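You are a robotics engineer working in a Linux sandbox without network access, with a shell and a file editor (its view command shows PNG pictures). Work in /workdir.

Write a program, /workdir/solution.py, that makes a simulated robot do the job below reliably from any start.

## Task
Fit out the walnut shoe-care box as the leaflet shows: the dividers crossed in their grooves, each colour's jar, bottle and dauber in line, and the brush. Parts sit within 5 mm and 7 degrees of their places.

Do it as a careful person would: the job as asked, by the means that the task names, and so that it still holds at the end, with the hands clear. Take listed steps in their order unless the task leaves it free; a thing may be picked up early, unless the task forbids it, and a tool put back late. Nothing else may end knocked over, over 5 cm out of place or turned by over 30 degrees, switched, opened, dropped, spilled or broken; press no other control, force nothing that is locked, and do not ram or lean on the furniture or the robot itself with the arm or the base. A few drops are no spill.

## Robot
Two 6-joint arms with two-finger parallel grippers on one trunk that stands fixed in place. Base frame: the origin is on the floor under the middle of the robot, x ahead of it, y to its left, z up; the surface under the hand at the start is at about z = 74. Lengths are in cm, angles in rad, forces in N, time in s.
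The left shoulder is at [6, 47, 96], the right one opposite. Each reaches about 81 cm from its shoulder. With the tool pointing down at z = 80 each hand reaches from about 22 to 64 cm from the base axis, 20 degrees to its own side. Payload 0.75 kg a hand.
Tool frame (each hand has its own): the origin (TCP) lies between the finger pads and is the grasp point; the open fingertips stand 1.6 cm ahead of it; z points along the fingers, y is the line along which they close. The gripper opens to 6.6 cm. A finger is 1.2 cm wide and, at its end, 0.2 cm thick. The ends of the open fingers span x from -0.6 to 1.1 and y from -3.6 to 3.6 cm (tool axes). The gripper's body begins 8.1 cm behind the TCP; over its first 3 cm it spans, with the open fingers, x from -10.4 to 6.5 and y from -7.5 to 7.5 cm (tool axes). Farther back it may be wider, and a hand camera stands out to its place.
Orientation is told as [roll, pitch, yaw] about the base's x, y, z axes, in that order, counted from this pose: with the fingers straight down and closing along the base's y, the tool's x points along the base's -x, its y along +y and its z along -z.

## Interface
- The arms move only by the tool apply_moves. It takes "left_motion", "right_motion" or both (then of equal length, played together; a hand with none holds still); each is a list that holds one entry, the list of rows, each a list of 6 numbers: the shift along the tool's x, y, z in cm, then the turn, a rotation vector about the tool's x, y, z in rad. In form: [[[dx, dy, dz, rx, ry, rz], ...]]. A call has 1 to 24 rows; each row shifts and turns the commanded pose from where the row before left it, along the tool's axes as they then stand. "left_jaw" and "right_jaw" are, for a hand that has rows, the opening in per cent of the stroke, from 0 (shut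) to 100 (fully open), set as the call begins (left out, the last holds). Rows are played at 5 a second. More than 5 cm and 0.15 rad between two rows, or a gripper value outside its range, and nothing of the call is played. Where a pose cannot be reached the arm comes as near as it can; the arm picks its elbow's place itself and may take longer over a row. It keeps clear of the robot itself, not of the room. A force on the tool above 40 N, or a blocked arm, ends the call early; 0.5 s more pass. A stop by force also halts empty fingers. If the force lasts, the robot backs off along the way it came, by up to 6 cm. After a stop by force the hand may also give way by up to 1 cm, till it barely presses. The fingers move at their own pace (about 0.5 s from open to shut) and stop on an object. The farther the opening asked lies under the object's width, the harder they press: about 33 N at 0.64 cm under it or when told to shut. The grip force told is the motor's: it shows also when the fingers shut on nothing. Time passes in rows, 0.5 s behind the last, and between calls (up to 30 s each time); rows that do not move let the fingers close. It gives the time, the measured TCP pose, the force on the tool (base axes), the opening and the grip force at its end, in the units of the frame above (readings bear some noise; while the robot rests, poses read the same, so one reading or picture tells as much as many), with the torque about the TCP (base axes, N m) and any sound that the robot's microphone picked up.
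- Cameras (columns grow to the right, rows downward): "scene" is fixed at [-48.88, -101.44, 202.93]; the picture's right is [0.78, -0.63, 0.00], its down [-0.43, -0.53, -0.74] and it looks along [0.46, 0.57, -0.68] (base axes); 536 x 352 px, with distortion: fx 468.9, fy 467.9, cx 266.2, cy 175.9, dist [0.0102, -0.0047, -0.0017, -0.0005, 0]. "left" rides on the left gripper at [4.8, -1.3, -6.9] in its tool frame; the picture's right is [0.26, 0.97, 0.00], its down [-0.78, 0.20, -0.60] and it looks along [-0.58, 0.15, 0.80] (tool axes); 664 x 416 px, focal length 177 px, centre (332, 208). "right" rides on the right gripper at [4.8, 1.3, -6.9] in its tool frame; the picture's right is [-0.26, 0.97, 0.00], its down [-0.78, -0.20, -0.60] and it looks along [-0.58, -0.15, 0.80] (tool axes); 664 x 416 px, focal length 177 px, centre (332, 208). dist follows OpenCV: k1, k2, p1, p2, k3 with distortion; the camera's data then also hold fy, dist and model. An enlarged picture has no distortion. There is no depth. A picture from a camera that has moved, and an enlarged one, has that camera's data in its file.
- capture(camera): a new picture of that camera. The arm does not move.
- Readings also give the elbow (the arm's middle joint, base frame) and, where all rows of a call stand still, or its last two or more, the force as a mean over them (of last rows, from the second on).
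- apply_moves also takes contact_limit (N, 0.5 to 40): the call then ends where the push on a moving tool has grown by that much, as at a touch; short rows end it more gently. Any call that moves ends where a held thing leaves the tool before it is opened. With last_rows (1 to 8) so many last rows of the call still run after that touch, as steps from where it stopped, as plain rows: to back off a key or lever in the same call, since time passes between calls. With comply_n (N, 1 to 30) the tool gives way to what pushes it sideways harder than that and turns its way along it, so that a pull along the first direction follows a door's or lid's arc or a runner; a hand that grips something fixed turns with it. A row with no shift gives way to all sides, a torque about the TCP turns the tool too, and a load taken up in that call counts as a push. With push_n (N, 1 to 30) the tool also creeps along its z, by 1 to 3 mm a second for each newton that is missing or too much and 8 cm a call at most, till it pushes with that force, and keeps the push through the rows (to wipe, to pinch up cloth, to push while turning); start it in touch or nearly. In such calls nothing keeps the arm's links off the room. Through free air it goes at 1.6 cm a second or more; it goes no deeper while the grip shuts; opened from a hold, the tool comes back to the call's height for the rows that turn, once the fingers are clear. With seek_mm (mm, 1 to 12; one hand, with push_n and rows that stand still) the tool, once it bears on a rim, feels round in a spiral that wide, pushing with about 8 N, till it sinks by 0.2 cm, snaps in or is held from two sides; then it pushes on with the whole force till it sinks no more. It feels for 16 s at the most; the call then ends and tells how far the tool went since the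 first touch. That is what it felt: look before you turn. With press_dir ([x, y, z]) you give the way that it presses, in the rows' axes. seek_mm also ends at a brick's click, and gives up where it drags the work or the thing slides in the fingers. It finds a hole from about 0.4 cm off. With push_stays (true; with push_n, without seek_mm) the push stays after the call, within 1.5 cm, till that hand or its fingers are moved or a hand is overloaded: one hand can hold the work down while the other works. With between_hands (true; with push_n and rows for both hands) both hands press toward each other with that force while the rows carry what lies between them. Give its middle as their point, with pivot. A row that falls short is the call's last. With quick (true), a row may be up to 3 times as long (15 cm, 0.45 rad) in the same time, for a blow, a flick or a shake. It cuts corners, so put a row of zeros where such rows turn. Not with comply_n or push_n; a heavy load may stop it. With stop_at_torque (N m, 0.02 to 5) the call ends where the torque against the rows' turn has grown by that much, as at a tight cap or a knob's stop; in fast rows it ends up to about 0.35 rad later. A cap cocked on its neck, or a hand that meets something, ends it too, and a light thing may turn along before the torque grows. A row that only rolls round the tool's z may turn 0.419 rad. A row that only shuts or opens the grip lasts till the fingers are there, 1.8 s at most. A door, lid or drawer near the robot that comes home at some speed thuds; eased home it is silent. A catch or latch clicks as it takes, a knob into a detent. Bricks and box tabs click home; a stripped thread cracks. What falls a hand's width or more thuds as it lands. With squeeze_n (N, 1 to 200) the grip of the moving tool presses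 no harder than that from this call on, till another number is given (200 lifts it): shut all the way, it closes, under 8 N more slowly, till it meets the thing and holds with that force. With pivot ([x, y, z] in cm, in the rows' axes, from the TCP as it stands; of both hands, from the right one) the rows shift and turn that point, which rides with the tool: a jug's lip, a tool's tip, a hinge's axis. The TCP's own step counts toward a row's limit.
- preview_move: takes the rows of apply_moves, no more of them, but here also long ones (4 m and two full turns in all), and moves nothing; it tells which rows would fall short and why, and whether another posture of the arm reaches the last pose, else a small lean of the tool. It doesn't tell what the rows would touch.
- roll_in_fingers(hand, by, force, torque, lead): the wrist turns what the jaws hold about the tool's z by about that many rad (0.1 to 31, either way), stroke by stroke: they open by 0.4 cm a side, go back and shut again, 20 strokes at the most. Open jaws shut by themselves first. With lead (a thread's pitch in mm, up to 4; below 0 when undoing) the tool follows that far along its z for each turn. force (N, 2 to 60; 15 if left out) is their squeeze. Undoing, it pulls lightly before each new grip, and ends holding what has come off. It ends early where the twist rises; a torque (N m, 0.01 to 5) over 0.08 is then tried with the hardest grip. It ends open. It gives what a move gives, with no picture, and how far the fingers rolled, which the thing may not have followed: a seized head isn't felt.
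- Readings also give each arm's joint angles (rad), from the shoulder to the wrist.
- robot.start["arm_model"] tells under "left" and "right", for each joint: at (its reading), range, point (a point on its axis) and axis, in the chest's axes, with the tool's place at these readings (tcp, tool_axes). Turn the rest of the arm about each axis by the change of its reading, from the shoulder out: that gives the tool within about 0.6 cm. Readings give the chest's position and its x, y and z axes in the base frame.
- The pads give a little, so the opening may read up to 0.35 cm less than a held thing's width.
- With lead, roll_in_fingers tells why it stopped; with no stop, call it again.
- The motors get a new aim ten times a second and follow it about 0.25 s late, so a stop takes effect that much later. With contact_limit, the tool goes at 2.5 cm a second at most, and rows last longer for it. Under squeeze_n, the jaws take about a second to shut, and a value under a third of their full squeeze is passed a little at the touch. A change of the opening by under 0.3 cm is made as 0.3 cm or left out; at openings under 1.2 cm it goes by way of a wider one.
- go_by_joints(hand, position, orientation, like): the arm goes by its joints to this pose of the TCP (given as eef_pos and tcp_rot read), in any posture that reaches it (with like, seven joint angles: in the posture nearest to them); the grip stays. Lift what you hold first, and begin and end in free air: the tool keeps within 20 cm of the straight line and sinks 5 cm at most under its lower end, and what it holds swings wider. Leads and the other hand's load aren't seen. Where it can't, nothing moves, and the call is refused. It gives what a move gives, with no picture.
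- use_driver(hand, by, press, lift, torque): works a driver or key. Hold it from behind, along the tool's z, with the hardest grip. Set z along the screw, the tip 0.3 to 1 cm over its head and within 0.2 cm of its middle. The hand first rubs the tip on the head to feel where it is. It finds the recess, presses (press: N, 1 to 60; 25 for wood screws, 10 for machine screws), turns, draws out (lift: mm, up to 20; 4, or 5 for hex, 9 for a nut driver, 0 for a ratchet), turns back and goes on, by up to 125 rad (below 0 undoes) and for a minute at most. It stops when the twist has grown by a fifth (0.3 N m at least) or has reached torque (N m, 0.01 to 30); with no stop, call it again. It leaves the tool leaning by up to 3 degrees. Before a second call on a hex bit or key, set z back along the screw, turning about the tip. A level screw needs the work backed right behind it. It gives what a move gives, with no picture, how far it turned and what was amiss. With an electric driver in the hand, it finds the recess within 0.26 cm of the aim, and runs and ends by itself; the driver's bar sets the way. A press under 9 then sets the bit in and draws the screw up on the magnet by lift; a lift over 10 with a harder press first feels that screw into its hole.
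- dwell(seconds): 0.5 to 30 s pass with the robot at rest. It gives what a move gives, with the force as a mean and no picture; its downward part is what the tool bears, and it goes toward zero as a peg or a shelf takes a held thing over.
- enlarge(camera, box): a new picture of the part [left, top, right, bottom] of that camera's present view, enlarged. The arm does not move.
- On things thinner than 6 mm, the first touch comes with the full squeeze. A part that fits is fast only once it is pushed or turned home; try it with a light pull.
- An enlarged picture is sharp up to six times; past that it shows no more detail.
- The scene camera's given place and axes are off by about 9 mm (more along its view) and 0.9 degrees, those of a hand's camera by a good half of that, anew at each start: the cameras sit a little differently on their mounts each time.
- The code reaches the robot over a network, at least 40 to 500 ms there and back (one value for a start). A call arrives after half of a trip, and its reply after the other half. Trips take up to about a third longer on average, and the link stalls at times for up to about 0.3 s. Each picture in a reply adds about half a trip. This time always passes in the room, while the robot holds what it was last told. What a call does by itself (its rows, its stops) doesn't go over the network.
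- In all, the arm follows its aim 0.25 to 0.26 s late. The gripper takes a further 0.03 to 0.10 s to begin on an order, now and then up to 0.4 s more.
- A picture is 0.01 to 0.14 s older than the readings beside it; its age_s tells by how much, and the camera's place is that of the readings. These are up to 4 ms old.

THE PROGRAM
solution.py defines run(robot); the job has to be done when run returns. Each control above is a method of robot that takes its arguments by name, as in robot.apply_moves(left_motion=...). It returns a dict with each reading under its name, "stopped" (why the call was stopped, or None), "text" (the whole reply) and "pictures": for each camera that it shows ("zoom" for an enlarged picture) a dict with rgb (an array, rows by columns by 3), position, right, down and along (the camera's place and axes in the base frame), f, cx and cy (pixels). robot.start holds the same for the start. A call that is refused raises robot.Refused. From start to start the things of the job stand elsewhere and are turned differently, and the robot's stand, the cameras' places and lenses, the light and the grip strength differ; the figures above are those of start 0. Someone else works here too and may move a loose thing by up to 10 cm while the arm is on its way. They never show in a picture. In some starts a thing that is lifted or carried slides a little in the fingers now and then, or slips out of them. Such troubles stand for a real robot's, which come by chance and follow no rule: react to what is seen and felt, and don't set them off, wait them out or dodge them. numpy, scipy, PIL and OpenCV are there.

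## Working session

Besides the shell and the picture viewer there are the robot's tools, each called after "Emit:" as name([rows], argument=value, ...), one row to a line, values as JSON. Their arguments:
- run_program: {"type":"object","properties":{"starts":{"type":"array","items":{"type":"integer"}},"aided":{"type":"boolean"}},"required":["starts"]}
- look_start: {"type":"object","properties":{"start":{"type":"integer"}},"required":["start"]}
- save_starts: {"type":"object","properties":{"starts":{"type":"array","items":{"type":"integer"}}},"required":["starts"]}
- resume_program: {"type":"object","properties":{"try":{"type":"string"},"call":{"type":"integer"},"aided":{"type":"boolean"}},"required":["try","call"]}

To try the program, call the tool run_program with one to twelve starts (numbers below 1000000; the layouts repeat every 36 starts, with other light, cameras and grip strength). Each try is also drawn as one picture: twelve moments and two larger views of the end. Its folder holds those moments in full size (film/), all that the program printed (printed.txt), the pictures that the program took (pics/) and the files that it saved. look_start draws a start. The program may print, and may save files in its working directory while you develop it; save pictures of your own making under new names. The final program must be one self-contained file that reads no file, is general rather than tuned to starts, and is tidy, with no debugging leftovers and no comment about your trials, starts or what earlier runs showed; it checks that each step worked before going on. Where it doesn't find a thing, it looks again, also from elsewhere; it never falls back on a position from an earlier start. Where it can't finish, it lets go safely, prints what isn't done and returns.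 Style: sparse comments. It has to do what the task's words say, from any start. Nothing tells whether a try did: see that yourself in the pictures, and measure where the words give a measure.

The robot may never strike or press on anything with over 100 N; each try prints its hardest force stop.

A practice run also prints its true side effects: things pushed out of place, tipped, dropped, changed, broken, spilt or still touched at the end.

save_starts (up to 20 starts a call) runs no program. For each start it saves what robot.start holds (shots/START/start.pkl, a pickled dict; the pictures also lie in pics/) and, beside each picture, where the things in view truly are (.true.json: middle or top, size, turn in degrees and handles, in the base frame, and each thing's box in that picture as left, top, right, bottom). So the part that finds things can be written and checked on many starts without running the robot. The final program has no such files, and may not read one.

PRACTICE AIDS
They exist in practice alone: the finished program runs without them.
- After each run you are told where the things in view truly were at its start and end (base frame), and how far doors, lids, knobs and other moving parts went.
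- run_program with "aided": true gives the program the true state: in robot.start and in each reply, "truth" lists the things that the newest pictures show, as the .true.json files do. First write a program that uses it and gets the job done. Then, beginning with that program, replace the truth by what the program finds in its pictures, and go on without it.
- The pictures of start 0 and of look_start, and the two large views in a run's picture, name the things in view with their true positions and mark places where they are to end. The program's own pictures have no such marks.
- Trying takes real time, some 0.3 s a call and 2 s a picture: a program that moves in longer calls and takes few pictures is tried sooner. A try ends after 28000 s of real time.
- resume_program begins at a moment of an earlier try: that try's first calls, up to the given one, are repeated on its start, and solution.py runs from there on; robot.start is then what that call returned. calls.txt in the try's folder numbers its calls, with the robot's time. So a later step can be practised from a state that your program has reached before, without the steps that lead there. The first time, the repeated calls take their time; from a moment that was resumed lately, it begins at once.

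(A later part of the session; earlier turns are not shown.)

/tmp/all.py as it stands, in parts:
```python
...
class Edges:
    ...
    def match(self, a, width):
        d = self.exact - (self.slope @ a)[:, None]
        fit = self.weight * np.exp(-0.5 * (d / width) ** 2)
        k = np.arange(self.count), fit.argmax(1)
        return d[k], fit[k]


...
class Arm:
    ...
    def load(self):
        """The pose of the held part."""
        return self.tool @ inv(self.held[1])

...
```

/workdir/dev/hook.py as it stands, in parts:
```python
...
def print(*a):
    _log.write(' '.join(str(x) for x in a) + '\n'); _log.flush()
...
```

Emit:
run_program(starts=[15,7,23,6,10,27,28,29], aided=true)

```text
start 15: the program ran to its end; ended at 1353 s after 572 calls; force stops 0; side effects: none; picture: runs/024_start15/film.png
truly, at the start (base frame, cm): walnut shoe-care box middle [53.9, 7.0, 76.2], turned -89.0 degrees; long divider middle [37.3, 9.1, 76.5], turned -70.0 degrees; short divider middle [39.3, -12.8, 76.5], turned -6.0 degrees; short divider middle [38.9, -17.0, 76.5], turned -6.0 degrees; short divider middle [38.4, -21.2, 76.5], turned -6.0 degrees; black polish jar middle [55.3, 38.2, 76.6], turned 174.0 degrees; black tint bottle middle [69.9, 13.9, 78.2], turned -153.0 degrees; black dauber middle [69.3, -23.6, 79.8], turned -85.0 degrees; brown polish jar middle [46.8, 37.4, 76.6], turned -24.0 degrees; brown tint bottle middle [37.8, 46.6, 78.2], turned -4.0 degrees; brown dauber middle [61.0, -24.4, 79.8], turned -85.0 degrees; red polish jar middle [72.9, 39.4, 76.6], turned -104.0 degrees; red tint bottle middle [34.5, 35.1, 78.2], turned 119.0 degrees; red dauber middle [56.8, -24.8, 79.8], turned -85.0 degrees; blue polish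 jar middle [45.1, 27.9, 76.6], turned 74.0 degrees; blue tint bottle middle [63.6, 29.0, 78.2], turned 147.0 degrees
truly, at the end (base frame, cm): walnut shoe-care box middle [53.9, 7.0, 76.2], turned -89.0 degrees; long divider middle [52.8, 9.7, 76.7], turned -89.0 degrees; short divider middle [52.7, 9.7, 76.7], turned -179.0 degrees; short divider middle [52.7, 15.5, 76.7], turned -179.0 degrees; short divider middle [52.9, 4.0, 76.7], turned -179.0 degrees; black polish jar middle [49.8, 18.3, 77.6], turned 160.0 degrees; black tint bottle middle [55.6, 18.6, 79.2], turned -92.0 degrees; black dauber middle [59.9, 18.5, 80.2], turned 23.0 degrees; brown polish jar middle [50.0, 12.6, 77.6], turned -54.0 degrees; brown tint bottle middle [55.6, 12.7, 79.2], turned 41.0 degrees; brown dauber middle [60.1, 12.7, 80.2], turned -114.0 degrees; red polish jar middle [50.1, 6.6, 77.6], turned -178.0 degrees; red tint bottle middle [55.7, 6.8, 79.2], turned -163.0 degrees; red dauber middle [60.2, 7.0, 80.2], turned 20.0 degrees; blue polish jar middle [50.1, 1.0, 77.6], turned 0.0 degrees; blue tint bottle middle [56.0, 1.2, 79.2], turned 88.0 degrees

start 7: the program ran to its end; ended at 947 s after 470 calls; force stops 0; side effects: none; picture: runs/024_start7/film.png
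truly, at the start (base frame, cm): walnut shoe-care box middle [49.5, -2.4, 76.2], turned -87.0 degrees; long divider middle [33.4, -6.3, 76.5], turned -102.0 degrees; short divider middle [38.9, -23.7, 76.5], turned -21.0 degrees; short divider middle [37.4, -27.7, 76.5], turned -21.0 degrees; short divider middle [35.9, -31.6, 76.5], turned -21.0 degrees; black polish jar middle [52.4, 20.3, 76.6], turned -84.0 degrees; black tint bottle middle [41.1, 30.1, 78.2], turned 111.0 degrees; black dauber middle [61.1, -35.0, 79.8], turned -88.0 degrees; brown polish jar middle [30.8, 13.5, 76.6], turned -79.0 degrees; brown tint bottle middle [51.5, 30.2, 78.2], turned 159.0 degrees; brown dauber middle [52.7, -35.3, 79.8], turned -88.0 degrees; red polish jar middle [62.9, -5.3, 76.6], turned 168.0 degrees; red tint bottle middle [62.6, 20.5, 78.2], turned 61.0 degrees; red dauber middle [48.5, -35.5, 79.8], turned -88.0 degrees; blue polish jar middle [44.8, 18.3, 76.6], turned -48.0 degrees; blue tint bottle middle [32.1, 25.1, 78.2], turned 96.0 degrees
truly, at the end (base frame, cm): walnut shoe-care box middle [49.5, -2.5, 76.2], turned -87.0 degrees; long divider middle [48.3, 0.2, 76.7], turned -87.0 degrees; short divider middle [48.6, -5.5, 76.7], turned 3.0 degrees; short divider middle [48.3, 0.2, 76.7], turned 3.0 degrees; short divider middle [48.0, 6.1, 76.7], turned 3.0 degrees; black polish jar middle [45.1, 8.5, 77.6], turned -96.0 degrees; black tint bottle middle [50.7, 9.2, 79.2], turned 54.0 degrees; black dauber middle [55.1, 9.4, 80.2], turned -145.0 degrees; brown polish jar middle [45.5, 2.7, 77.6], turned -121.0 degrees; brown tint bottle middle [51.1, 3.3, 79.2], turned 102.0 degrees; brown dauber middle [55.5, 3.5, 80.2], turned 35.0 degrees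; red polish jar middle [45.6, -2.6, 77.6], turned -114.0 degrees; red tint bottle middle [51.4, -2.4, 79.2], turned 19.0 degrees; red dauber middle [55.7, -2.3, 80.2], turned 50.0 degrees; blue polish jar middle [45.9, -8.7, 77.6], turned 166.0 degrees; blue tint bottle middle [51.7, -8.4, 79.2], turned -51.0 degrees

start 23: the program ran to its end; ended at 1174 s after 572 calls; force stops 0; side effects: none; picture: runs/024_start23/film.png
truly, at the start (base frame, cm): walnut shoe-care box middle [52.1, 1.1, 76.2], turned -89.0 degrees; long divider middle [38.4, -1.0, 76.5], turned -85.0 degrees; short divider middle [43.3, -18.1, 76.5], turned -4.0 degrees; short divider middle [43.0, -22.3, 76.5], turned -4.0 degrees; short divider middle [42.7, -26.5, 76.5], turned -4.0 degrees; black polish jar middle [54.3, 22.3, 76.6], turned 153.0 degrees; black tint bottle middle [41.8, 30.5, 78.2], turned -90.0 degrees; black dauber middle [68.0, -27.4, 79.8], turned -82.0 degrees; brown polish jar middle [36.3, 20.7, 76.6], turned 57.0 degrees; brown tint bottle middle [65.4, 34.1, 78.2], turned 47.0 degrees; brown dauber middle [59.7, -28.5, 79.8], turned -82.0 degrees; red polish jar middle [66.4, 23.8, 76.6], turned -67.0 degrees; red tint bottle middle [51.2, 35.5, 78.2], turned -99.0 degrees; red dauber middle [55.5, -29.1, 79.8], turned -82.0 degrees; blue polish jar middle [44.6, 23.1, 76.6], turned -63.0 degrees; blue tint bottle middle [64.0, 14.8, 78.2], turned -176.0 degrees
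truly, at the end (base frame, cm): walnut shoe-care box middle [52.8, 4.1, 76.2], turned -89.0 degrees; long divider middle [51.6, 6.8, 76.7], turned -89.0 degrees; short divider middle [51.5, 12.6, 76.7], turned -179.0 degrees; short divider middle [51.7, 1.0, 76.7], turned -179.0 degrees; short divider middle [51.6, 6.8, 76.7], turned -179.0 degrees; black polish jar middle [48.6, 15.5, 77.6], turned 169.0 degrees; black tint bottle middle [54.4, 15.5, 79.2], turned -134.0 degrees; black dauber middle [58.7, 15.5, 80.2], turned 8.0 degrees; brown polish jar middle [48.7, 9.5, 77.6], turned 43.0 degrees; brown tint bottle middle [54.5, 9.7, 79.2], turned 33.0 degrees; brown dauber middle [58.8, 9.8, 80.2], turned -127.0 degrees; red polish jar middle [49.0, 3.8, 77.6], turned -66.0 degrees; red tint bottle middle [54.6, 3.8, 79.2], turned 126.0 degrees; red dauber middle [59.0, 4.0, 80.2], turned 8.0 degrees; blue polish jar middle [49.1, -2.2, 77.6], turned -180.0 degrees; blue tint bottle middle [54.8, -2.0, 79.2], turned -178.0 degrees

start 6: the program ran to its end; ended at 1173 s after 517 calls; force stops 0; side effects: none; picture: runs/024_start6/film.png
truly, at the start (base frame, cm): walnut shoe-care box middle [52.4, 1.2, 76.2], turned -89.0 degrees; long divider middle [36.6, -0.2, 76.5], turned -105.0 degrees; short divider middle [39.0, -18.4, 76.5], turned -5.0 degrees; short divider middle [38.7, -22.6, 76.5], turned -5.0 degrees; short divider middle [38.3, -26.8, 76.5], turned -5.0 degrees; black polish jar middle [55.9, 23.3, 76.6], turned -120.0 degrees; black tint bottle middle [45.4, 34.1, 78.2], turned -127.0 degrees; black dauber middle [63.0, -28.8, 79.8], turned -100.0 degrees; brown polish jar middle [35.2, 25.6, 76.6], turned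 -97.0 degrees; brown tint bottle middle [67.1, 11.8, 78.2], turned -172.0 degrees; brown dauber middle [54.8, -27.3, 79.8], turned -100.0 degrees; red polish jar middle [65.1, 34.8, 76.6], turned 49.0 degrees; red tint bottle middle [64.0, 22.9, 78.2], turned -175.0 degrees; red dauber middle [50.6, -26.6, 79.8], turned -100.0 degrees; blue polish jar middle [47.3, 23.3, 76.6], turned -53.0 degrees; blue tint bottle middle [67.6, -7.9, 78.2], turned -101.0 degrees
truly, at the end (base frame, cm): walnut shoe-care box middle [52.4, 1.2, 76.2], turned -89.0 degrees; long divider middle [51.3, 4.0, 76.7], turned -89.0 degrees; short divider middle [51.3, -1.9, 76.7], turned -179.0 degrees; short divider middle [51.2, 4.0, 76.7], turned 1.0 degrees; short divider middle [51.1, 9.7, 76.7], turned -179.0 degrees; black polish jar middle [48.2, 12.5, 77.6], turned -134.0 degrees; black tint bottle middle [53.9, 12.8, 79.2], turned -110.0 degrees; black dauber middle [58.3, 12.7, 80.2], turned 171.0 degrees; brown polish jar middle [48.3, 6.8, 77.6], turned -35.0 degrees; brown tint bottle middle [54.0, 6.8, 79.2], turned 144.0 degrees; brown dauber middle [58.4, 7.0, 80.2], turned -53.0 degrees; red polish jar middle [48.6, 1.0, 77.6], turned 36.0 degrees; red tint bottle middle [54.3, 1.1, 79.2], turned -173.0 degrees; red dauber middle [58.7, 1.3, 80.2], turned 7.0 degrees; blue polish jar middle [48.6, -4.9, 77.6], turned 24.0 degrees; blue tint bottle middle [54.3, -4.6, 79.2], turned -55.0 degrees

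start 10: the program ran to its end; ended at 907 s after 509 calls; force stops 0; side effects: none; picture: runs/024_start10/film.png
truly, at the start (base frame, cm): walnut shoe-care box middle [52.7, -11.5, 76.2], turned -90.0 degrees; long divider middle [39.1, -15.8, 76.5], turned -82.0 degrees; short divider middle [39.2, -33.8, 76.5], turned 16.0 degrees; short divider middle [40.4, -37.9, 76.5], turned 16.0 degrees; short divider middle [41.6, -41.9, 76.5], turned 16.0 degrees; black polish jar middle [66.1, -20.2, 76.6], turned 80.0 degrees; black tint bottle middle [44.9, 14.5, 78.2], turned -58.0 degrees; black dauber middle [65.8, -44.2, 79.8], turned -90.0 degrees; brown polish jar middle [36.6, 9.8, 76.6], turned 14.0 degrees; brown tint bottle middle [64.8, 2.0, 78.2], turned 97.0 degrees; brown dauber middle [57.4, -44.3, 79.8], turned -90.0 degrees; red polish jar middle [67.4, -12.4, 76.6], turned -92.0 degrees; red tint bottle middle [37.8, 27.4, 78.2], turned 169.0 degrees; red dauber middle [53.2, -44.3, 79.8], turned -90.0 degrees; blue polish jar middle [71.3, 20.4, 76.6], turned -64.0 degrees; blue tint bottle middle [53.2, 13.6, 78.2], turned 41.0 degrees
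truly, at the end (base frame, cm): walnut shoe-care box middle [52.7, -11.5, 76.2], turned -90.0 degrees; long divider middle [51.6, -8.8, 76.7], turned -90.0 degrees; short divider middle [51.6, -8.8, 76.7], turned 0.0 degrees; short divider middle [51.5, -3.0, 76.7], turned 180.0 degrees; short divider middle [51.6, -14.6, 76.7], turned 0.0 degrees; black polish jar middle [48.8, 0.0, 77.6], turned 140.0 degrees; black tint bottle middle [54.5, -0.1, 79.2], turned 32.0 degrees; black dauber middle [58.9, -0.2, 80.2], turned -135.0 degrees; brown polish jar middle [48.8, -5.7, 77.6], turned -1.0 degrees; brown tint bottle middle [54.7, -6.0, 79.2], turned 112.0 degrees; brown dauber middle [58.8, -6.0, 80.2], turned -135.0 degrees; red polish jar middle [48.7, -11.5, 77.6], turned -17.0 degrees; red tint bottle middle [54.5, -11.6, 79.2], turned 109.0 degrees; red dauber middle [58.8, -11.7, 80.2], turned -105.0 degrees; blue polish jar middle [48.8, -17.4, 77.6], turned 176.0 degrees; blue tint bottle middle [54.5, -17.4, 79.2], turned -19.0 degrees

start 27: the program ran to its end; ended at 1002 s after 449 calls; force stops 0; side effects: none; picture: runs/024_start27/film.png
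truly, at the start (base frame, cm): walnut shoe-care box middle [46.8, -12.8, 76.2], turned -91.0 degrees; long divider middle [33.9, -14.8, 76.5], turned -91.0 degrees; short divider middle [33.1, -35.6, 76.5], turned -2.0 degrees; short divider middle [33.0, -39.8, 76.5], turned -2.0 degrees; short divider middle [32.9, -44.0, 76.5], turned -2.0 degrees; black polish jar middle [62.1, -21.3, 76.6], turned 65.0 degrees; black tint bottle middle [42.7, 20.3, 78.2], turned -98.0 degrees; black dauber middle [59.9, -43.2, 79.8], turned -81.0 degrees; brown polish jar middle [35.4, 9.7, 76.6], turned 118.0 degrees; brown tint bottle middle [58.6, 13.9, 78.2], turned 44.0 degrees; brown dauber middle [51.7, -44.6, 79.8], turned -81.0 degrees; red polish jar middle [61.7, 4.0, 76.6], turned -56.0 degrees; red tint bottle middle [34.4, 18.8, 78.2], turned -2.0 degrees; red dauber middle [47.5, -45.2, 79.8], turned -81.0 degrees; blue polish jar middle [26.1, -11.1, 76.6], turned -153.0 degrees; blue tint bottle middle [46.7, 9.0, 78.2], turned -15.0 degrees
truly, at the end (base frame, cm): walnut shoe-care box middle [46.7, -12.8, 76.2], turned -91.0 degrees; long divider middle [45.7, -10.0, 76.7], turned -91.0 degrees; short divider middle [45.6, -15.8, 76.7], turned -1.0 degrees; short divider middle [45.7, -10.0, 76.7], turned -1.0 degrees; short divider middle [45.8, -4.2, 76.7], turned -1.0 degrees; black polish jar middle [43.0, -1.2, 77.6], turned 79.0 degrees; black tint bottle middle [48.7, -1.4, 79.2], turned -24.0 degrees; black dauber middle [53.2, -1.5, 80.2], turned -7.0 degrees; brown polish jar middle [43.1, -7.0, 77.6], turned 42.0 degrees; brown tint bottle middle [48.8, -7.4, 79.2], turned 72.0 degrees; brown dauber middle [53.0, -7.3, 80.2], turned -20.0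 degrees; red polish jar middle [42.9, -13.1, 77.6], turned -73.0 degrees; red tint bottle middle [48.6, -12.9, 79.2], turned -94.0 degrees; red dauber middle [52.9, -13.1, 80.2], turned -22.0 degrees; blue polish jar middle [42.7, -18.6, 77.6], turned 177.0 degrees; blue tint bottle middle [48.5, -18.7, 79.2], turned -121.0 degrees

start 28: the program ran to its end; ended at 892 s after 497 calls; force stops 0; side effects: none; picture: runs/024_start28/film.png
truly, at the start (base frame, cm): walnut shoe-care box middle [41.5, -7.0, 76.2], turned -91.0 degrees; long divider middle [27.0, -1.4, 76.5], turned -91.0 degrees; short divider middle [28.1, -27.3, 76.5], turned 12.0 degrees; short divider middle [29.0, -31.4, 76.5], turned 12.0 degrees; short divider middle [29.9, -35.5, 76.5], turned 12.0 degrees; black polish jar middle [55.0, -5.7, 76.6], turned 64.0 degrees; black tint bottle middle [49.5, 16.3, 78.2], turned 79.0 degrees; black dauber middle [54.4, -41.0, 79.8], turned -90.0 degrees; brown polish jar middle [39.7, 23.8, 76.6], turned -101.0 degrees; brown tint bottle middle [38.6, 15.6, 78.2], turned 179.0 degrees; brown dauber middle [46.0, -41.0, 79.8], turned -90.0 degrees; red polish jar middle [56.2, 10.1, 76.6], turned -91.0 degrees; red tint bottle middle [59.7, 31.6, 78.2], turned -85.0 degrees; red dauber middle [41.8, -41.0, 79.8], turned -90.0 degrees; blue polish jar middle [29.1, 15.1, 76.6], turned -166.0 degrees; blue tint bottle middle [57.1, 3.0, 78.2], turned 151.0 degrees
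truly, at the end (base frame, cm): walnut shoe-care box middle [41.5, -7.0, 76.2], turned -91.0 degrees; long divider middle [40.5, -4.2, 76.7], turned -91.0 degrees; short divider middle [40.4, -10.0, 76.7], turned 0.0 degrees; short divider middle [40.5, -4.3, 76.7], turned 179.0 degrees; short divider middle [40.6, 1.6, 76.7], turned 179.0 degrees; black polish jar middle [37.7, 4.6, 77.6], turned 78.0 degrees; black tint bottle middle [43.5, 4.3, 79.2], turned 62.0 degrees; black dauber middle [47.8, 4.4, 80.2], turned -122.0 degrees; brown polish jar middle [37.9, -1.4, 77.6], turned -118.0 degrees; brown tint bottle middle [43.6, -1.6, 79.2], turned 132.0 degrees; brown dauber middle [47.8, -1.5, 80.2], turned 44.0 degrees; red polish jar middle [37.7, -7.3, 77.6], turned -141.0 degrees; red tint bottle middle [43.3, -7.2, 79.2], turned -147.0 degrees; red dauber middle [47.7, -7.2, 80.2], turned -106.0 degrees; blue polish jar middle [37.4, -12.7, 77.6], turned -93.0 degrees; blue tint bottle middle [43.4, -13.1, 79.2], turned 104.0 degrees

start 29: the program ran to its end; ended at 1194 s after 620 calls; force stops 0; side effects: none; picture: runs/024_start29/film.png
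truly, at the start (base frame, cm): walnut shoe-care box middle [51.5, 1.8, 76.2], turned -90.0 degrees; long divider middle [36.5, 1.4, 76.5], turned -105.0 degrees; short divider middle [41.7, -22.3, 76.5], turned -5.0 degrees; short divider middle [41.3, -26.5, 76.5], turned -5.0 degrees; short divider middle [41.0, -30.7, 76.5], turned -5.0 degrees; black polish jar middle [73.8, 32.1, 76.6], turned 17.0 degrees; black tint bottle middle [38.9, 23.5, 78.2], turned -109.0 degrees; black dauber middle [66.5, -27.9, 79.8], turned -96.0 degrees; brown polish jar middle [49.3, 34.0, 76.6], turned -9.0 degrees; brown tint bottle middle [60.0, 31.2, 78.2], turned -109.0 degrees; brown dauber middle [58.2, -27.0, 79.8], turned -96.0 degrees; red polish jar middle [64.8, -4.8, 76.6], turned 105.0 degrees; red tint bottle middle [61.2, 23.5, 78.2], turned -68.0 degrees; red dauber middle [54.0, -26.6, 79.8], turned -96.0 degrees; blue polish jar middle [50.2, 26.1, 76.6], turned 157.0 degrees; blue tint bottle middle [65.3, 15.5, 78.2], turned 55.0 degrees
truly, at the end (base frame, cm): walnut shoe-care box middle [51.5, 1.8, 76.2], turned -90.0 degrees; long divider middle [50.4, 4.5, 76.7], turned -90.0 degrees; short divider middle [50.4, -1.2, 76.7], turned 0.0 degrees; short divider middle [50.4, 4.6, 76.7], turned 0.0 degrees; short divider middle [50.4, 10.4, 76.7], turned 180.0 degrees; black polish jar middle [47.8, 13.3, 77.6], turned -106.0 degrees; black tint bottle middle [53.2, 13.3, 79.2], turned -64.0 degrees; brown polish jar middle [47.8, 7.2, 77.6], turned -39.0 degrees; brown tint bottle middle [53.5, 7.5, 79.2], turned -124.0 degrees; brown dauber middle [57.7, 7.4, 80.2], turned -158.0 degrees; red polish jar middle [47.8, 1.6, 77.6], turned 165.0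 degrees; red tint bottle middle [53.5, 1.6, 79.2], turned -53.0 degrees; red dauber middle [57.8, 1.7, 80.2], turned -7.0 degrees; blue polish jar middle [47.8, -4.3, 77.6], turned -102.0 degrees; blue tint bottle middle [53.5, -4.1, 79.2], turned 55.0 degrees; blue dauber middle [57.6, -4.1, 80.2], turned -122.0 degrees
```

```bash
cd /workdir && python3 dev/judge.py '024_*'; for s in 15 7 23 6 10 27 28 29; do echo "-- $s"; awk '/pick .* dauber/{on=1} on' runs/024_start$s/log.txt | grep 'pick\|watched\|work 2.8' | awk '/pick/{printf "\n%s %s %s L%s c%s %s |",$2,$3,$4,$(NF-2-($NF=="relay")),$(NF-($NF=="relay")),($NF=="relay"?"R":"")} /watched/{gsub(/[\[\],]/," "); printf " W(%s n%s x%s y%s p%s)",$3,$4,$5,$6,$9} /work/{printf " %s",$5}' | grep dauber; done
```

```text
== 024_start6 | The box is fitted out.
    worst [(0.17, 'red dauber', 0), (0.2, 'red polish jar', 0)] max tilt 0 13
== 024_start7 | The box is fitted out.
    142 STOP 164 stopped in row 5 (left hand): the held thing left the tool; the commanded pose is now the measured one
    143 MISHAP stopped in row 5 (left hand): the held thing left the tool; the commanded pose is now the measured one opening 0.0 [44.3 18
    150 find blue jar 13 1.86 0.62 [41.61 22.13 76.53  0.    0.    1.  ]
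    328 MISHAP the box isn't where it was opening 3.92 [ 47.6 -14.5  85.4]
    worst [(0.3, 'black polish jar', 0), (0.38, 'brown polish jar', 0)] max tilt 0 13
== 024_start10 | The box is fitted out.
    350 MISHAP the box isn't where it was opening 3.9 [ 49.6 -23.1  85.1]
    worst [(0.19, 'brown polish jar', 0), (0.25, 'brown tint bottle', 0)] max tilt 0 13
== 024_start15 | The box is fitted out.
    worst [(0.23, 'blue tint bottle', 0), (0.27, 'red polish jar', 0)] max tilt 0 13
== 024_start23 | The box is fitted out.
    56 MISHAP the box isn't where it was opening 6.6 [38.3  2.  83. ]
    402 MISHAP the box isn't where it was opening 3.93 [50.4 -8.2 85.3]
    worst [(0.22, 'red polish jar', 0), (0.35, 'blue polish jar', 0)] max tilt 0 13
== 024_start27 | The box is fitted out.
    worst [(0.32, 'brown polish jar', 0), (25.23, 'blue dauber', 0)] max tilt 0 14
== 024_start28 | The box is fitted out.
    149 MISHAP the red jar isn't where it was opening 6.6 [56.4  9.7 83.5]
    156 find red jar 13 1.75 0.56 [61.83 14.15 76.45  0.    0.    1.  ]
    293 MISHAP the brown dauber doesn't go down opening 2.02 [47.7 -2.1 90.1]
    worst [(0.33, 'brown polish jar', 0), (28.07, 'blue dauber', 0)] max tilt 0 14
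== 024_start29 | The box is fitted out.
    160 MISHAP the blue jar isn't where it was opening 6.59 [50.6 26.3 83.9]
    167 find blue jar 13 1.79 0.54 [43.78 20.96 76.57  0.    0.    1.  ]
    294 MISHAP the black dauber doesn't go down opening 1.98 [57.4 -4.1 90.1]
    330 MISHAP the black dauber doesn't go down opening 1.98 [57.3  1.6 89.6]
    worst [(0.39, 'brown polish jar', 0), (23.82, 'blue dauber', 0)] max tilt 0 14
-- 15
black dauber right L-44 c9.8 R | W(0.79 n72 x0.123 y0.175 p0.011) 1.89
black dauber left L-44 c2.5  | W(0.82 n65 x0.441 y-0.144 p0.041) 2.26
brown dauber right L-48 c9.6 R | W(0.7 n73 x0.092 y0.188 p-0.) 1.91
brown dauber left L-44 c2.6  | W(0.52 n64 x0.05 y-0.036 p-0.) 2.03
red dauber right L-60 c5.0  | W(0.73 n71 x0.053 y0.226 p-0.013) 2.1
blue dauber right L-44 c3.0  | W(0.59 n65 x0.227 y0.126 p0.028) 3.28 W(0.59 n73 x-0.097 y0.149 p-0.02) W(0.63 n70 x0.051 y0.117 p0.001) 1.93
-- 7
black dauber right L-52 c4.3  | W(0.75 n73 x0.152 y0.16 p0.026) 1.71
brown dauber right L-44 c2.3  | W(0.69 n73 x0.035 y0.126 p0.) 2.07
red dauber right L32 c1.1  | 1.76
blue dauber right L24 c0.5  | 1.98
-- 23
black dauber right L-40 c9.3 R | W(0.67 n72 x0.145 y0.169 p0.008) 2.2
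black dauber left L-48 c3.0  | W(0.74 n60 x0.443 y-0.02 p0.057) 1.88
brown dauber right L-52 c9.2 R | W(0.59 n72 x0.014 y0.057 p-0.006) 2.15
brown dauber left L32 c1.7  | 2.37
red dauber right L-52 c3.5  | W(0.64 n74 x0.085 y0.086 p0.009) 2.08
blue dauber right L-40 c2.3  | W(0.42 n73 x-0.542 y-0.099 p-0.085) W(0.56 n73 x-0.08 y-0.033 p-0.014) 3.07 W(0.6 n72 x0.083 y0.08 p0.) 2.24
-- 6
black dauber right L-44 c9.0 R | W(0.64 n73 x0.071 y0.27 p0.008) 2.03
black dauber left L-40 c2.3  | W(0.75 n70 x-0.053 y-0.266 p-0.014) 2.15
brown dauber right L-56 c5.6  | W(0.75 n73 x0.07 y0.185 p0.01) 2.09
red dauber right L-44 c2.6  | W(0.6 n73 x0.133 y0.205 p0.02) 3.14 W(0.62 n72 x0.025 y0.212 p0.005) 2.07
blue dauber right L32 c1.5  | 1.98
-- 10
black dauber right L-44 c3.1  | W(0.74 n72 x0.164 y0.194 p0.027) 2.0
brown dauber right L32 c1.1  | 2.01
red dauber right L24 c0.6  | 2.06
blue dauber right L16 c0.3  | 2.07
-- 27
black dauber right L32 c0.7  | 2.2
brown dauber right L24 c0.4  | 3.26 W(0.67 n65 x0.078 y-0.17 p0.02) 1.94 W(0.68 n63 x0.109 y-0.174 p0.018) 1.9
red dauber right L16 c0.2  | 2.14
blue dauber right L8 c0.0  | 2.11
-- 28
black dauber right L32 c0.9  | 2.17
brown dauber right L24 c0.5  | 3.25 W(0.59 n59 x0.17 y-0.132 p0.031) 3.52 W(0.45 n70 x0.263 y-0.139 p0.036) 3.34 W(0.52 n63 x0.209 y-0.12 p0.028) 3.36 1.96
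red dauber right L16 c0.2  | 2.08
blue dauber right L8 c0.0  | 1.98
-- 29
black dauber right L32 c8.2 R | 3.29 W(0.63 n70 x-0.135 y-0.353 p-0.) 3.6 W(0.58 n69 x0.077 y-0.245 p0.012) 3.31 W(0.63 n68 x-0.209 y-0.307 p-0.035) 3.44 3.26 W(0.71 n65 x-0.27 y-0.382 p-0.031) 3.69 W(0.61 n65 x0.04 y-0.139 p-0.008) 3.5 W(0.63 n65 x-0.173 y-0.292 p-0.028) 1.82 W(0.58 n58 x-0.328 y-0.269 p-0.039) 2.22
black dauber left L-48 c3.3  | W(0.82 n64 x0.125 y-0.135 p0.002) 3.22 W(0.82 n63 x0.21 y-0.144 p0.013) 2.14
red dauber right L-44 c5.5  | W(0.56 n73 x0.061 y0.182 p-0.) 1.72
brown dauber right L-52 c4.9  | W(0.58 n63 x-0.066 y0.155 p-0.009) 1.9
blue dauber right L32 c4.7  | 3.22 W(0.51 n60 x-0.344 y-0.031 p-0.039) 3.29 W(0.47 n61 x-0.264 y-0.16 p-0.005) 1.79
```

```bash
cd /workdir && sed -n 252,296p runs/024_start29/log.txt | cut -c1-140; sed -n 256,300p runs/024_start28/log.txt | cut -c1-140
```

```text
   box fit 0.66 0.66 338 [-0.017 -0.048  0.008 -0.002 -0.001 -0.002]
  inspect black bottle 0.6 [0.223 0.023]
  inspect brown bottle 0.59 [0.164 0.026]
  inspect red bottle 0.58 [0.141 0.019]
  inspect blue bottle 0.66 [0.174 0.011]
   [call 337 picture 72]
  pick black dauber right score 0.59 off [ 0.02  0.04 -0.02  0.    0.    0.  ] lean 32 cost 8.2 relay 
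   down [ 0.031 -0.025  0.037 -0.001 -0.003 -0.002]
   opening 2.02 [ 0.043  0.025  0.07   0.003 -0.003 -0.002]
   [call 350 picture 73]
   held [0.63, 0.64] 83 [ 0.119  0.023 -0.049  0.001  0.005 -0.   ]
   box fit 0.73 0.72 251 [ 0.018 -0.038 -0.028 -0.001  0.    -0.001]
   hover [-0.093  0.029  0.038 -0.002 -0.002  0.007]
   work 3.7 2.8 left 3.28 [-0.124 -0.181 -3.281 -0.005  0.008 -0.001]
   work 2.8 2.3 left 3.29 [-0.312 -0.306 -3.281 -0.015  0.016 -0.002]
   [call 359 picture 74]
   box fit 0.59 0.48 303 [-0.025 -0.054 -0.016 -0.001 -0.001 -0.002]
   [call 360 picture 75]
   held [0.61, 0.58] 83 [ 0.373 -0.098 -0.31   0.011  0.038 -0.005]
   box fit 0.77 0.76 203 [-0.174 -0.121 -0.316 -0.007  0.006 -0.002]
   watched [0.63, 0.63] 70 [-0.135 -0.353 -0.078  0.011 -0.    -0.005]
   hover [-0.032 -0.05  -0.387  0.009  0.001 -0.003]
   work 3.7 2.8 left 3.67 [-0.354 -0.141 -3.668 -0.014  0.015  0.003]
   work 2.8 2.3 left 3.6 [-0.467 -0.177 -3.596 -0.016  0.02   0.002]
   [call 369 picture 76]
   box fit 0.56 0.44 299 [ 0.055  0.027 -0.008  0.    -0.001  0.   ]
   [call 370 picture 77]
   held [0.52, 0.51] 83 [ 0.161  0.604 -0.064 -0.043  0.031  0.022]
   box fit 0.71 0.7 240 [ 0.074 -0.005 -0.082 -0.001 -0.001 -0.   ]
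   watched [0.58, 0.58] 69 [ 0.077 -0.245 -0.264  0.009  0.012 -0.004]
   hover [-0.036 -0.084  0.2    0.006 -0.002 -0.002]
   work 3.7 2.8 left 3.46 [-0.231 -0.191 -3.459 -0.012  0.007  0.005]
   work 2.8 2.3 left 3.31 [-0.265 -0.134 -3.306 -0.013  0.013  0.008]
   [call 379 picture 78]
   box fit 0.58 0.48 304 [-0.011 -0.009 -0.007 -0.    -0.001  0.   ]
   [call 380 picture 79]
   held [0.53, 0.5] 83 [ 0.109  0.532 -0.106 -0.035  0.028  0.02 ]
   box fit 0.74 0.74 215 [ 0.001 -0.022 -0.072 -0.001  0.001  0.002]
   watched [0.62, 0.63] 68 [-0.209 -0.307 -0.022  0.014 -0.035 -0.007]
   hover [ 0.007 -0.078  0.072  0.001  0.002 -0.001]
   work 3.7 2.8 left 3.48 [-0.206 -0.176 -3.477 -0.011  0.01   0.003]
   work 2.8 2.3 left 3.44 [-0.343 -0.251 -3.429 -0.018  0.017 -0.001]
MISHAP the black dauber doesn't go down opening 1.98 [57.4 -4.1 90.1]
   [call 392 picture 80]
   held [0.51, 0.44] 83 [ 0.416  0.339 -0.255 -0.017  0.059  0.011]
   [call 364 picture 72]
  pick brown dauber right score 0.49 off [-0.12  0.06 -0.08  0.    0.    0.  ] lean 24 cost 0.5  
   down [ 0.035 -0.079  0.057 -0.005  0.     0.004]
   opening 2.03 [ 0.045 -0.082  0.096 -0.005 -0.003  0.   ]
   [call 374 picture 73]
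   held [0.68, 0.67] 85 [-0.108 -0.002  0.048  0.001 -0.017 -0.   ]
   box fit 0.67 0.66 201 [ 0.007 -0.024  0.004 -0.001  0.001  0.001]
   hover [-0.072  0.104 -0.007  0.    -0.007  0.002]
   work 3.7 2.8 left 3.27 [-0.232 -0.042 -3.274 -0.001  0.008 -0.001]
   work 2.8 2.3 left 3.25 [-0.396 -0.145 -3.252 -0.013  0.015 -0.001]
   [call 383 picture 74]
   box fit 0.59 0.52 395 [ 0.05  -0.001  0.079 -0.002 -0.003 -0.001]
   [call 384 picture 75]
   held [0.63, 0.62] 85 [ 0.22  -0.136 -0.157  0.015  0.024 -0.004]
   box fit 0.69 0.67 170 [-0.111 -0.177 -0.196 -0.006  0.004  0.001]
   watched [0.58, 0.59] 59 [ 0.17  -0.132 -0.159  0.002  0.031 -0.   ]
   hover [ 0.03   0.06   0.187  0.008 -0.005 -0.003]
   work 3.7 2.8 left 3.56 [-0.177 -0.153 -3.555 -0.011  0.008  0.002]
   work 2.8 2.3 left 3.52 [-0.366 -0.255 -3.515 -0.018  0.023 -0.001]
   [call 393 picture 76]
   box fit 0.56 0.48 396 [ 0.03   0.071 -0.005 -0.    -0.003 -0.004]
   [call 394 picture 77]
   held [0.58, 0.57] 84 [ 0.195  0.391 -0.031 -0.029  0.024  0.009]
   box fit 0.69 0.67 179 [ 0.    -0.02  -0.066 -0.002  0.001  0.003]
   watched [0.44, 0.45] 70 [ 0.263 -0.139 -0.235  0.003  0.036 -0.001]
   hover [ 0.061 -0.068  0.03   0.005  0.     0.001]
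   work 3.7 2.8 left 3.38 [ 0.011 -0.218 -3.376 -0.009  0.011  0.001]
   work 2.8 2.3 left 3.34 [-0.174 -0.348 -3.332 -0.016  0.019  0.   ]
   [call 403 picture 78]
   box fit 0.59 0.5 395 [ 0.027  0.013  0.001 -0.001 -0.002 -0.   ]
   [call 404 picture 79]
   held [0.59, 0.59] 84 [ 0.037  0.241  0.025 -0.015  0.003  0.005]
   box fit 0.72 0.71 162 [-0.027 -0.017 -0.047 -0.002  0.002  0.002]
   watched [0.51, 0.52] 63 [ 0.209 -0.12  -0.225  0.004  0.028 -0.001]
   hover [-0.056 -0.009  0.355 -0.006  0.006 -0.   ]
   work 3.7 2.8 left 3.38 [-0.048 -0.311 -3.372 -0.012  0.012 -0.004]
   work 2.8 2.3 left 3.36 [-0.103 -0.327 -3.351 -0.017  0.014 -0.   ]
MISHAP the brown dauber doesn't go down opening 2.02 [47.7 -2.1 90.1]
   [call 416 picture 80]
   held [0.52, 0.51] 83 [-0.021  0.167  0.083 -0.011 -0.007  0.004]
   box fit 0.69 0.68 164 [0.027 0.046 0.024 0.001 0.    0.004]
   hover [-0.02   0.004  0.12  -0.002 -0.001 -0.002]
   work 3.7 2.8 left 2.62 [ 0.155 -0.048 -2.622 -0.    -0.001 -0.008]
   work 2.8 2.3 left 1.96 [ 0.136  0.104 -1.961  0.005 -0.007  0.003]
   work 2.3 -0.3 left -0.15 [ 0.146  0.047  0.153  0.002 -0.005 -0.001]
```

```bash
cd /workdir && cat > dev/t36.py <<'EOF'
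import pickle,sys,numpy as np,glob
R=pickle.load(open(glob.glob('/workdir/runs/'+sys.argv[1])[0]+'/rec.pkl','rb')); name=sys.argv[2]; a,b=int(sys.argv[3]),int(sys.argv[4]); hand=sys.argv[5]
box=None
for i,(n,k,r) in enumerate(R['calls']):
    T={t['name']:t for t in r.get('truth',[])}
    box=T.get('walnut shoe-care box',box)
    if a<=i+1<=b and name in T:
        t=T[name]; y=np.radians(box['yaw']+90); v=np.array(t['centre'])-[*box['centre'][:2],74]; v=np.array([v[0]*np.cos(y)+v[1]*np.sin(y),-v[0]*np.sin(y)+v[1]*np.cos(y),v[2]])
        m=k.get(hand+'_motion')
        print(i+1,n[:5],k.get('camera') or (len(m[0]) if m else 'other'),v.round(2),t['tilt'],'tcp-part',(np.array(r[hand+'_eef_pos'])-t['centre']).round(2) if hand+'_eef_pos' in r else '',r.get(hand+'_ft_force',''))
EOF
python3 dev/t36.py 024_start28 'brown dauber' 372 424 right; python3 dev/pics.py 024_start28 73 74 75 76 s=1.5 h=260 x0=110 x1=570
```

```text
372 apply 17 [ 6.2   5.61 12.3 ] 0 tcp-part [-0.49  0.65  5.13] [-5.5, -4.7, -0.6]
373 apply 4 [ 6.5   5.61 11.5 ] 1 tcp-part [-0.65  0.62  5.16] [6.1, 6.5, -0.4]
374 captu right [ 6.5   5.61 11.5 ] 1 tcp-part  
375 apply 5 [ 6.3   5.81 10.2 ] 1 tcp-part [-0.53  0.62  5.13] [-4.8, -5.1, -0.3]
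376 apply 2 [ 6.2   5.61 10.1 ] 1 tcp-part [-0.47  0.6   5.16] [2.1, 2.3, 0.5]
377 apply 2 [ 6.2   5.61 10.2 ] 1 tcp-part [-0.45  0.61  5.08] [-1.1, -0.5, -0.9]
378 apply 2 [ 6.3   5.61 10.2 ] 1 tcp-part [-0.53  0.62  5.11] [-2.2, -3.4, -1.0]
379 apply 21 [6.5  5.61 9.6 ] 1 tcp-part [-0.59  0.79  5.09] [-1.9, -1.3, 7.0]
380 apply 15 [6.6  5.72 9.6 ] 2 tcp-part [-0.54  0.8   5.07] [-2.3, -3.9, 7.9]
381 apply 6 [ 6.2   5.51 11.5 ] 3 tcp-part [-0.39  0.79  5.07] [-0.2, -0.8, -2.7]
382 apply other [ 6.2   5.61 11.8 ] 3 tcp-part [-0.38  0.78  5.09] [1.8, 2.1, -1.4]
383 captu left [ 6.2   5.61 11.8 ] 3 tcp-part  
384 captu right [ 6.3   5.61 11.8 ] 3 tcp-part  
385 apply 10 [6.2  5.71 9.7 ] 0 tcp-part [-0.59  0.59  5.12] [3.9, 5.6, -0.7]
386 apply 2 [6.2  5.51 9.6 ] 0 tcp-part [-0.62  0.62  5.11] [-2.1, -1.6, -1.7]
387 apply 2 [6.2  5.61 9.7 ] 0 tcp-part [-0.58  0.61  5.12] [-0.7, -0.2, -0.1]
388 apply 2 [6.   5.61 9.7 ] 0 tcp-part [-0.56  0.61  5.05] [-1.9, -3.3, -0.8]
389 apply 21 [6.1  5.91 9.6 ] 2 tcp-part [-0.48  0.54  5.  ] [-2.3, -0.8, 8.9]
390 apply 15 [6.3  5.91 9.6 ] 2 tcp-part [-0.51  0.66  4.97] [1.7, 0.5, 10.3]
391 apply 8 [ 5.7  5.7 11.3] 3 tcp-part [-0.31  0.59  4.99] [0.1, 0.8, -3.0]
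392 apply other [ 5.7  5.7 11.4] 3 tcp-part [-0.31  0.63  4.96] [0.1, -0.3, -2.6]
393 captu left [ 5.7  5.7 11.4] 3 tcp-part  
394 captu right [ 5.7  5.7 11.4] 3 tcp-part  
395 apply 9 [ 6.2   5.91 10.1 ] 1 tcp-part [-0.78  0.59  5.1 ] [4.7, 5.6, -1.7]
396 apply 2 [6.1  5.61 9.9 ] 0 tcp-part [-0.78  0.67  5.09] [-2.8, -1.4, -0.7]
397 apply 2 [ 6.1   5.81 10.  ] 1 tcp-part [-0.77  0.6   5.07] [-1.1, -2.0, 0.1]
398 apply 2 [ 6.    5.81 10.  ] 1 tcp-part [-0.69  0.65  5.09] [-1.3, -1.7, -1.2]
399 apply 21 [6.1  6.01 9.6 ] 2 tcp-part [-0.77  0.62  5.  ] [-0.5, 2.2, 8.5]
400 apply 15 [6.19 6.11 9.6 ] 1 tcp-part [-0.7   0.66  4.96] [1.0, 2.3, 10.6]
401 apply 8 [ 6.    5.61 11.4 ] 2 tcp-part [-0.58  0.67  5.06] [-0.4, -0.8, -2.8]
402 apply other [ 6.    5.61 11.5 ] 1 tcp-part [-0.57  0.71  5.04] [-0.4, -0.6, -2.1]
403 captu left [ 6.    5.61 11.5 ] 1 tcp-part  
404 captu right [ 6.    5.61 11.5 ] 1 tcp-part  
405 apply 7 [6.1  5.71 9.9 ] 0 tcp-part [-0.81  0.68  4.96] [0.8, 1.1, 0.9]
406 apply 2 [6.   5.81 9.8 ] 1 tcp-part [-0.73  0.7   5.02] [1.9, 2.1, -0.1]
407 apply 2 [6.1  5.61 9.7 ] 1 tcp-part [-0.76  0.71  5.  ] [3.2, 4.2, 0.6]
408 apply 2 [6.2  5.81 9.7 ] 1 tcp-part [-0.83  0.64  5.04] [2.9, 2.8, -0.4]
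409 apply 21 [6.1  6.01 9.6 ] 0 tcp-part [-0.76  0.75  4.97] [0.2, 0.5, 8.1]
410 apply 15 [6.1  6.01 9.6 ] 1 tcp-part [-0.71  0.77  4.95] [-3.2, -3.0, 9.4]
411 apply 8 [ 6.    5.71 11.5 ] 1 tcp-part [-0.64  0.7   4.97] [-0.5, 0.4, -2.7]
412 apply 2 [ 6.    5.71 11.6 ] 1 tcp-part [-0.61  0.69  4.95] [-0.4, 0.8, -2.5]
413 apply 4 [ 6.    5.71 12.6 ] 1 tcp-part [-0.62  0.68  5.  ] [-0.8, -0.3, -2.0]
414 apply other [ 6.1   5.81 12.9 ] 1 tcp-part [-0.65  0.64  5.  ] [2.0, 0.6, -2.0]
415 apply 13 [ 6.    5.51 11.4 ] 1 tcp-part [-0.46  0.4   4.53] [-5.6, -4.5, -0.4]
416 captu right [ 6.    5.51 11.4 ] 1 tcp-part  
417 apply 5 [ 6.2   5.61 10.1 ] 2 tcp-part [-0.55  0.38  4.54] [0.9, 1.6, 1.0]
418 apply 21 [6.   5.71 9.  ] 1 tcp-part [-0.54  0.33  4.48] [-0.9, -1.1, 1.6]
419 apply 15 [6.1  5.61 8.3 ] 1 tcp-part [-0.62  0.28  4.52] [-0.6, -1.6, 1.0]
420 apply 19 [6.1  5.61 6.2 ] 1 tcp-part [-0.66  0.34  4.5 ] [-2.7, -3.8, 4.2]
421 apply 2 [6.2  5.61 6.2 ] 0 tcp-part [-0.76  0.5   4.33] [0.8, 0.6, 0.0]
422 apply 7 [6.2  5.61 6.2 ] 0 tcp-part [-0.77  0.49  7.45] [-0.6, -0.1, -2.3]
423 apply 5 [6.2  5.61 6.2 ] 0 tcp-part [-0.76  0.5  10.34] [1.6, 0.1, -2.2]
424 captu right [6.2  5.61 6.2 ] 0 tcp-part  
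```

View /workdir/view/a.png

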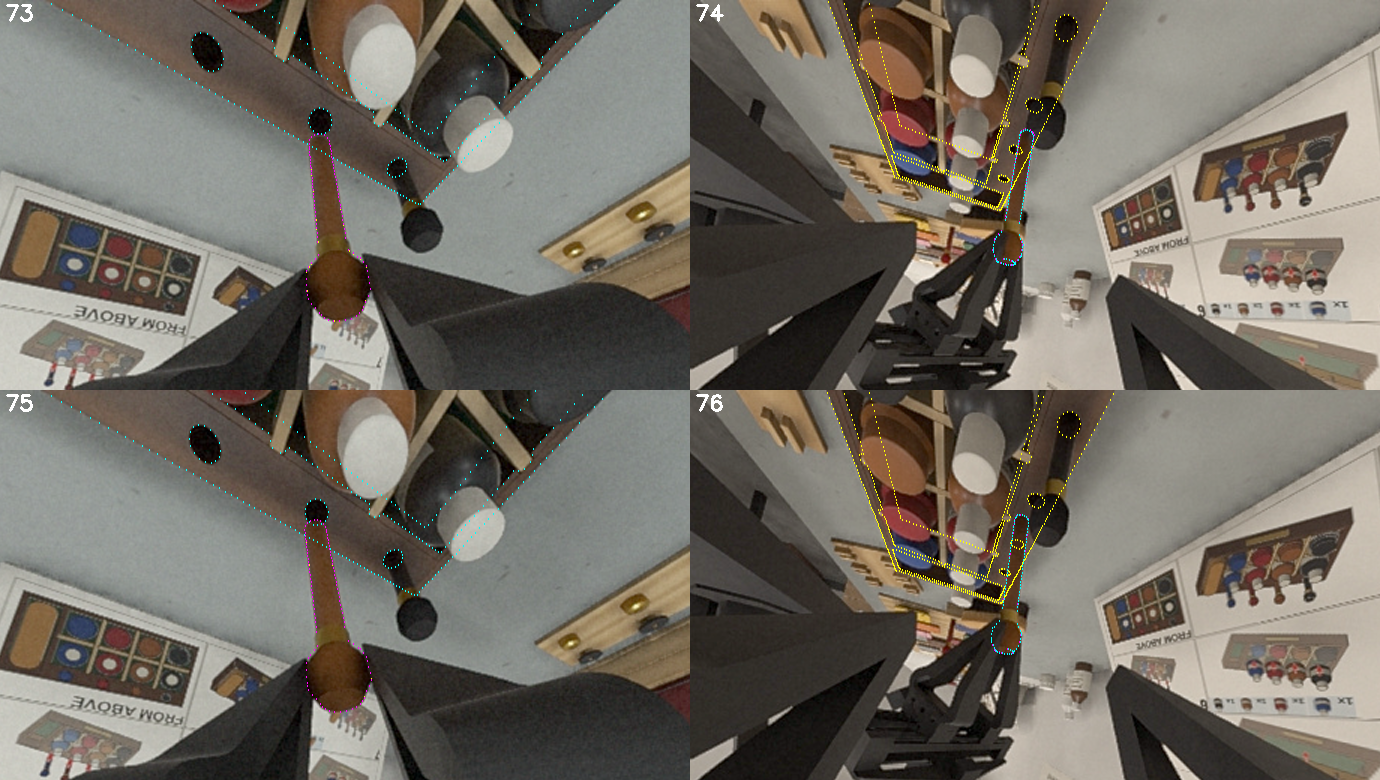

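```bash
cd /workdir && cat > dev/t37.py <<'EOF'
import glob,re,sys,numpy as np,collections
rows=[]
for f in sum([glob.glob(f'/workdir/runs/{a}/log.txt') for a in sys.argv[1:]],[]):
    if '023_start7' in f: continue
    kind=None
    for l in open(f):
        m=re.match(r'  pick (\w+ ?\w*) (left|right).* lean (-?\d+)',l)
        if m: kind=m[1].split()[-1] if 'divider' not in m[1] else m[1]; lean=int(m[3]); n=0; w=False
        if 'watched' in l: w=True
        if l.startswith('   hover'): hv=[float(x) for x in re.findall(r'-?\d+\.\d*',l)]; n+=1
        m=re.match(r'   work (\S+) (\S+) left (\S+)',l)
        if m and m[1]=='3.7': rows.append([kind,lean,n,w,hv,float(m[3]),9,9]); w=False
        if m and m[1]=='2.8': rows[-1][6]=float(m[3])
        if m and m[1]=='2.3': rows[-1][7]=float(m[3])
for kind in ('long divider','short divider','dauber'):
    R=[r for r in rows if r[0]==kind]
    print(kind,len(R))
    for lo,hi in ((0,2.8),(2.8,3.0),(3.0,3.1),(3.1,3.2),(3.2,3.3),(3.3,9)):
        S=[r for r in R if lo<=r[5]<hi]; print('   stage1',lo,hi,len(S),'in',sum(r[7]<1 for r in S))
    for n in (1,2,3,4):
        S=[r for r in R if r[2]==n]; print('   attempt',n,len(S),sum(r[7]<1 for r in S),end=';')
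    print()
    for lo,hi in ((-9,-.5),(-.5,-.2),(-.2,.2),(.2,9)):
        S=[r for r in R if lo<=r[4][2]<hi]; print('   hover z',lo,hi,len(S),sum(r[7]<1 for r in S),end=';')
    print()
    for lo,hi in ((0,.06),(.06,.12),(.12,9)):
        S=[r for r in R if lo<=np.hypot(*r[4][:2])<hi]; print('   hover xy',lo,hi,len(S),sum(r[7]<1 for r in S),end=';')
    print()
R=[r for r in rows if r[0]=='dauber' and r[2]==1]
for l in sorted({r[1] for r in R}): print(l,[(sum(r[7]<1 for r in R if r[1]==l and r[3]==w),sum(1 for r in R if r[1]==l and r[3]==w)) for w in (False,True)],end='; ')
EOF
python3 dev/t37.py '02[1-4]_*'
```

```text
long divider 35
   stage1 0 2.8 20 in 20
   stage1 2.8 3.0 14 in 14
   stage1 3.0 3.1 1 in 1
   stage1 3.1 3.2 0 in 0
   stage1 3.2 3.3 0 in 0
   stage1 3.3 9 0 in 0
   attempt 1 34 34;   attempt 2 1 1;   attempt 3 0 0;   attempt 4 0 0;
   hover z -9 -0.5 0 0;   hover z -0.5 -0.2 7 7;   hover z -0.2 0.2 28 28;   hover z 0.2 9 0 0;
   hover xy 0 0.06 24 24;   hover xy 0.06 0.12 8 8;   hover xy 0.12 9 3 3;
short divider 101
   stage1 0 2.8 65 in 65
   stage1 2.8 3.0 34 in 34
   stage1 3.0 3.1 0 in 0
   stage1 3.1 3.2 1 in 1
   stage1 3.2 3.3 0 in 0
   stage1 3.3 9 1 in 1
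   attempt 1 100 100;   attempt 2 1 1;   attempt 3 0 0;   attempt 4 0 0;
   hover z -9 -0.5 4 4;   hover z -0.5 -0.2 6 6;   hover z -0.2 0.2 76 76;   hover z 0.2 9 15 15;
   hover xy 0 0.06 71 71;   hover xy 0.06 0.12 25 25;   hover xy 0.12 9 5 5;
dauber 253
   stage1 0 2.8 124 in 124
   stage1 2.8 3.0 21 in 19
   stage1 3.0 3.1 10 in 7
   stage1 3.1 3.2 7 in 0
   stage1 3.2 3.3 30 in 0
   stage1 3.3 9 61 in 1
   attempt 1 151 124;   attempt 2 27 10;   attempt 3 18 6;   attempt 4 12 1;
   hover z -9 -0.5 15 8;   hover z -0.5 -0.2 31 16;   hover z -0.2 0.2 176 106;   hover z 0.2 9 31 21;
   hover xy 0 0.06 132 78;   hover xy 0.06 0.12 87 52;   hover xy 0.12 9 34 21;
-60 [(1, 1), (1, 1)]; -56 [(2, 2), (1, 1)]; -52 [(4, 5), (4, 4)]; -48 [(0, 0), (2, 3)]; -44 [(3, 4), (7, 9)]; -40 [(5, 5), (2, 3)]; 0 [(7, 7), (0, 0)]; 8 [(6, 6), (0, 0)]; 16 [(11, 11), (0, 0)]; 24 [(23, 26), (0, 0)]; 32 [(23, 30), (0, 0)]; 40 [(13, 14), (0, 0)]; 44 [(6, 8), (0, 0)]; 48 [(2, 2), (0, 0)]; 52 [(0, 7), (0, 0)]; 56 [(1, 2), (0, 0)]; 
```

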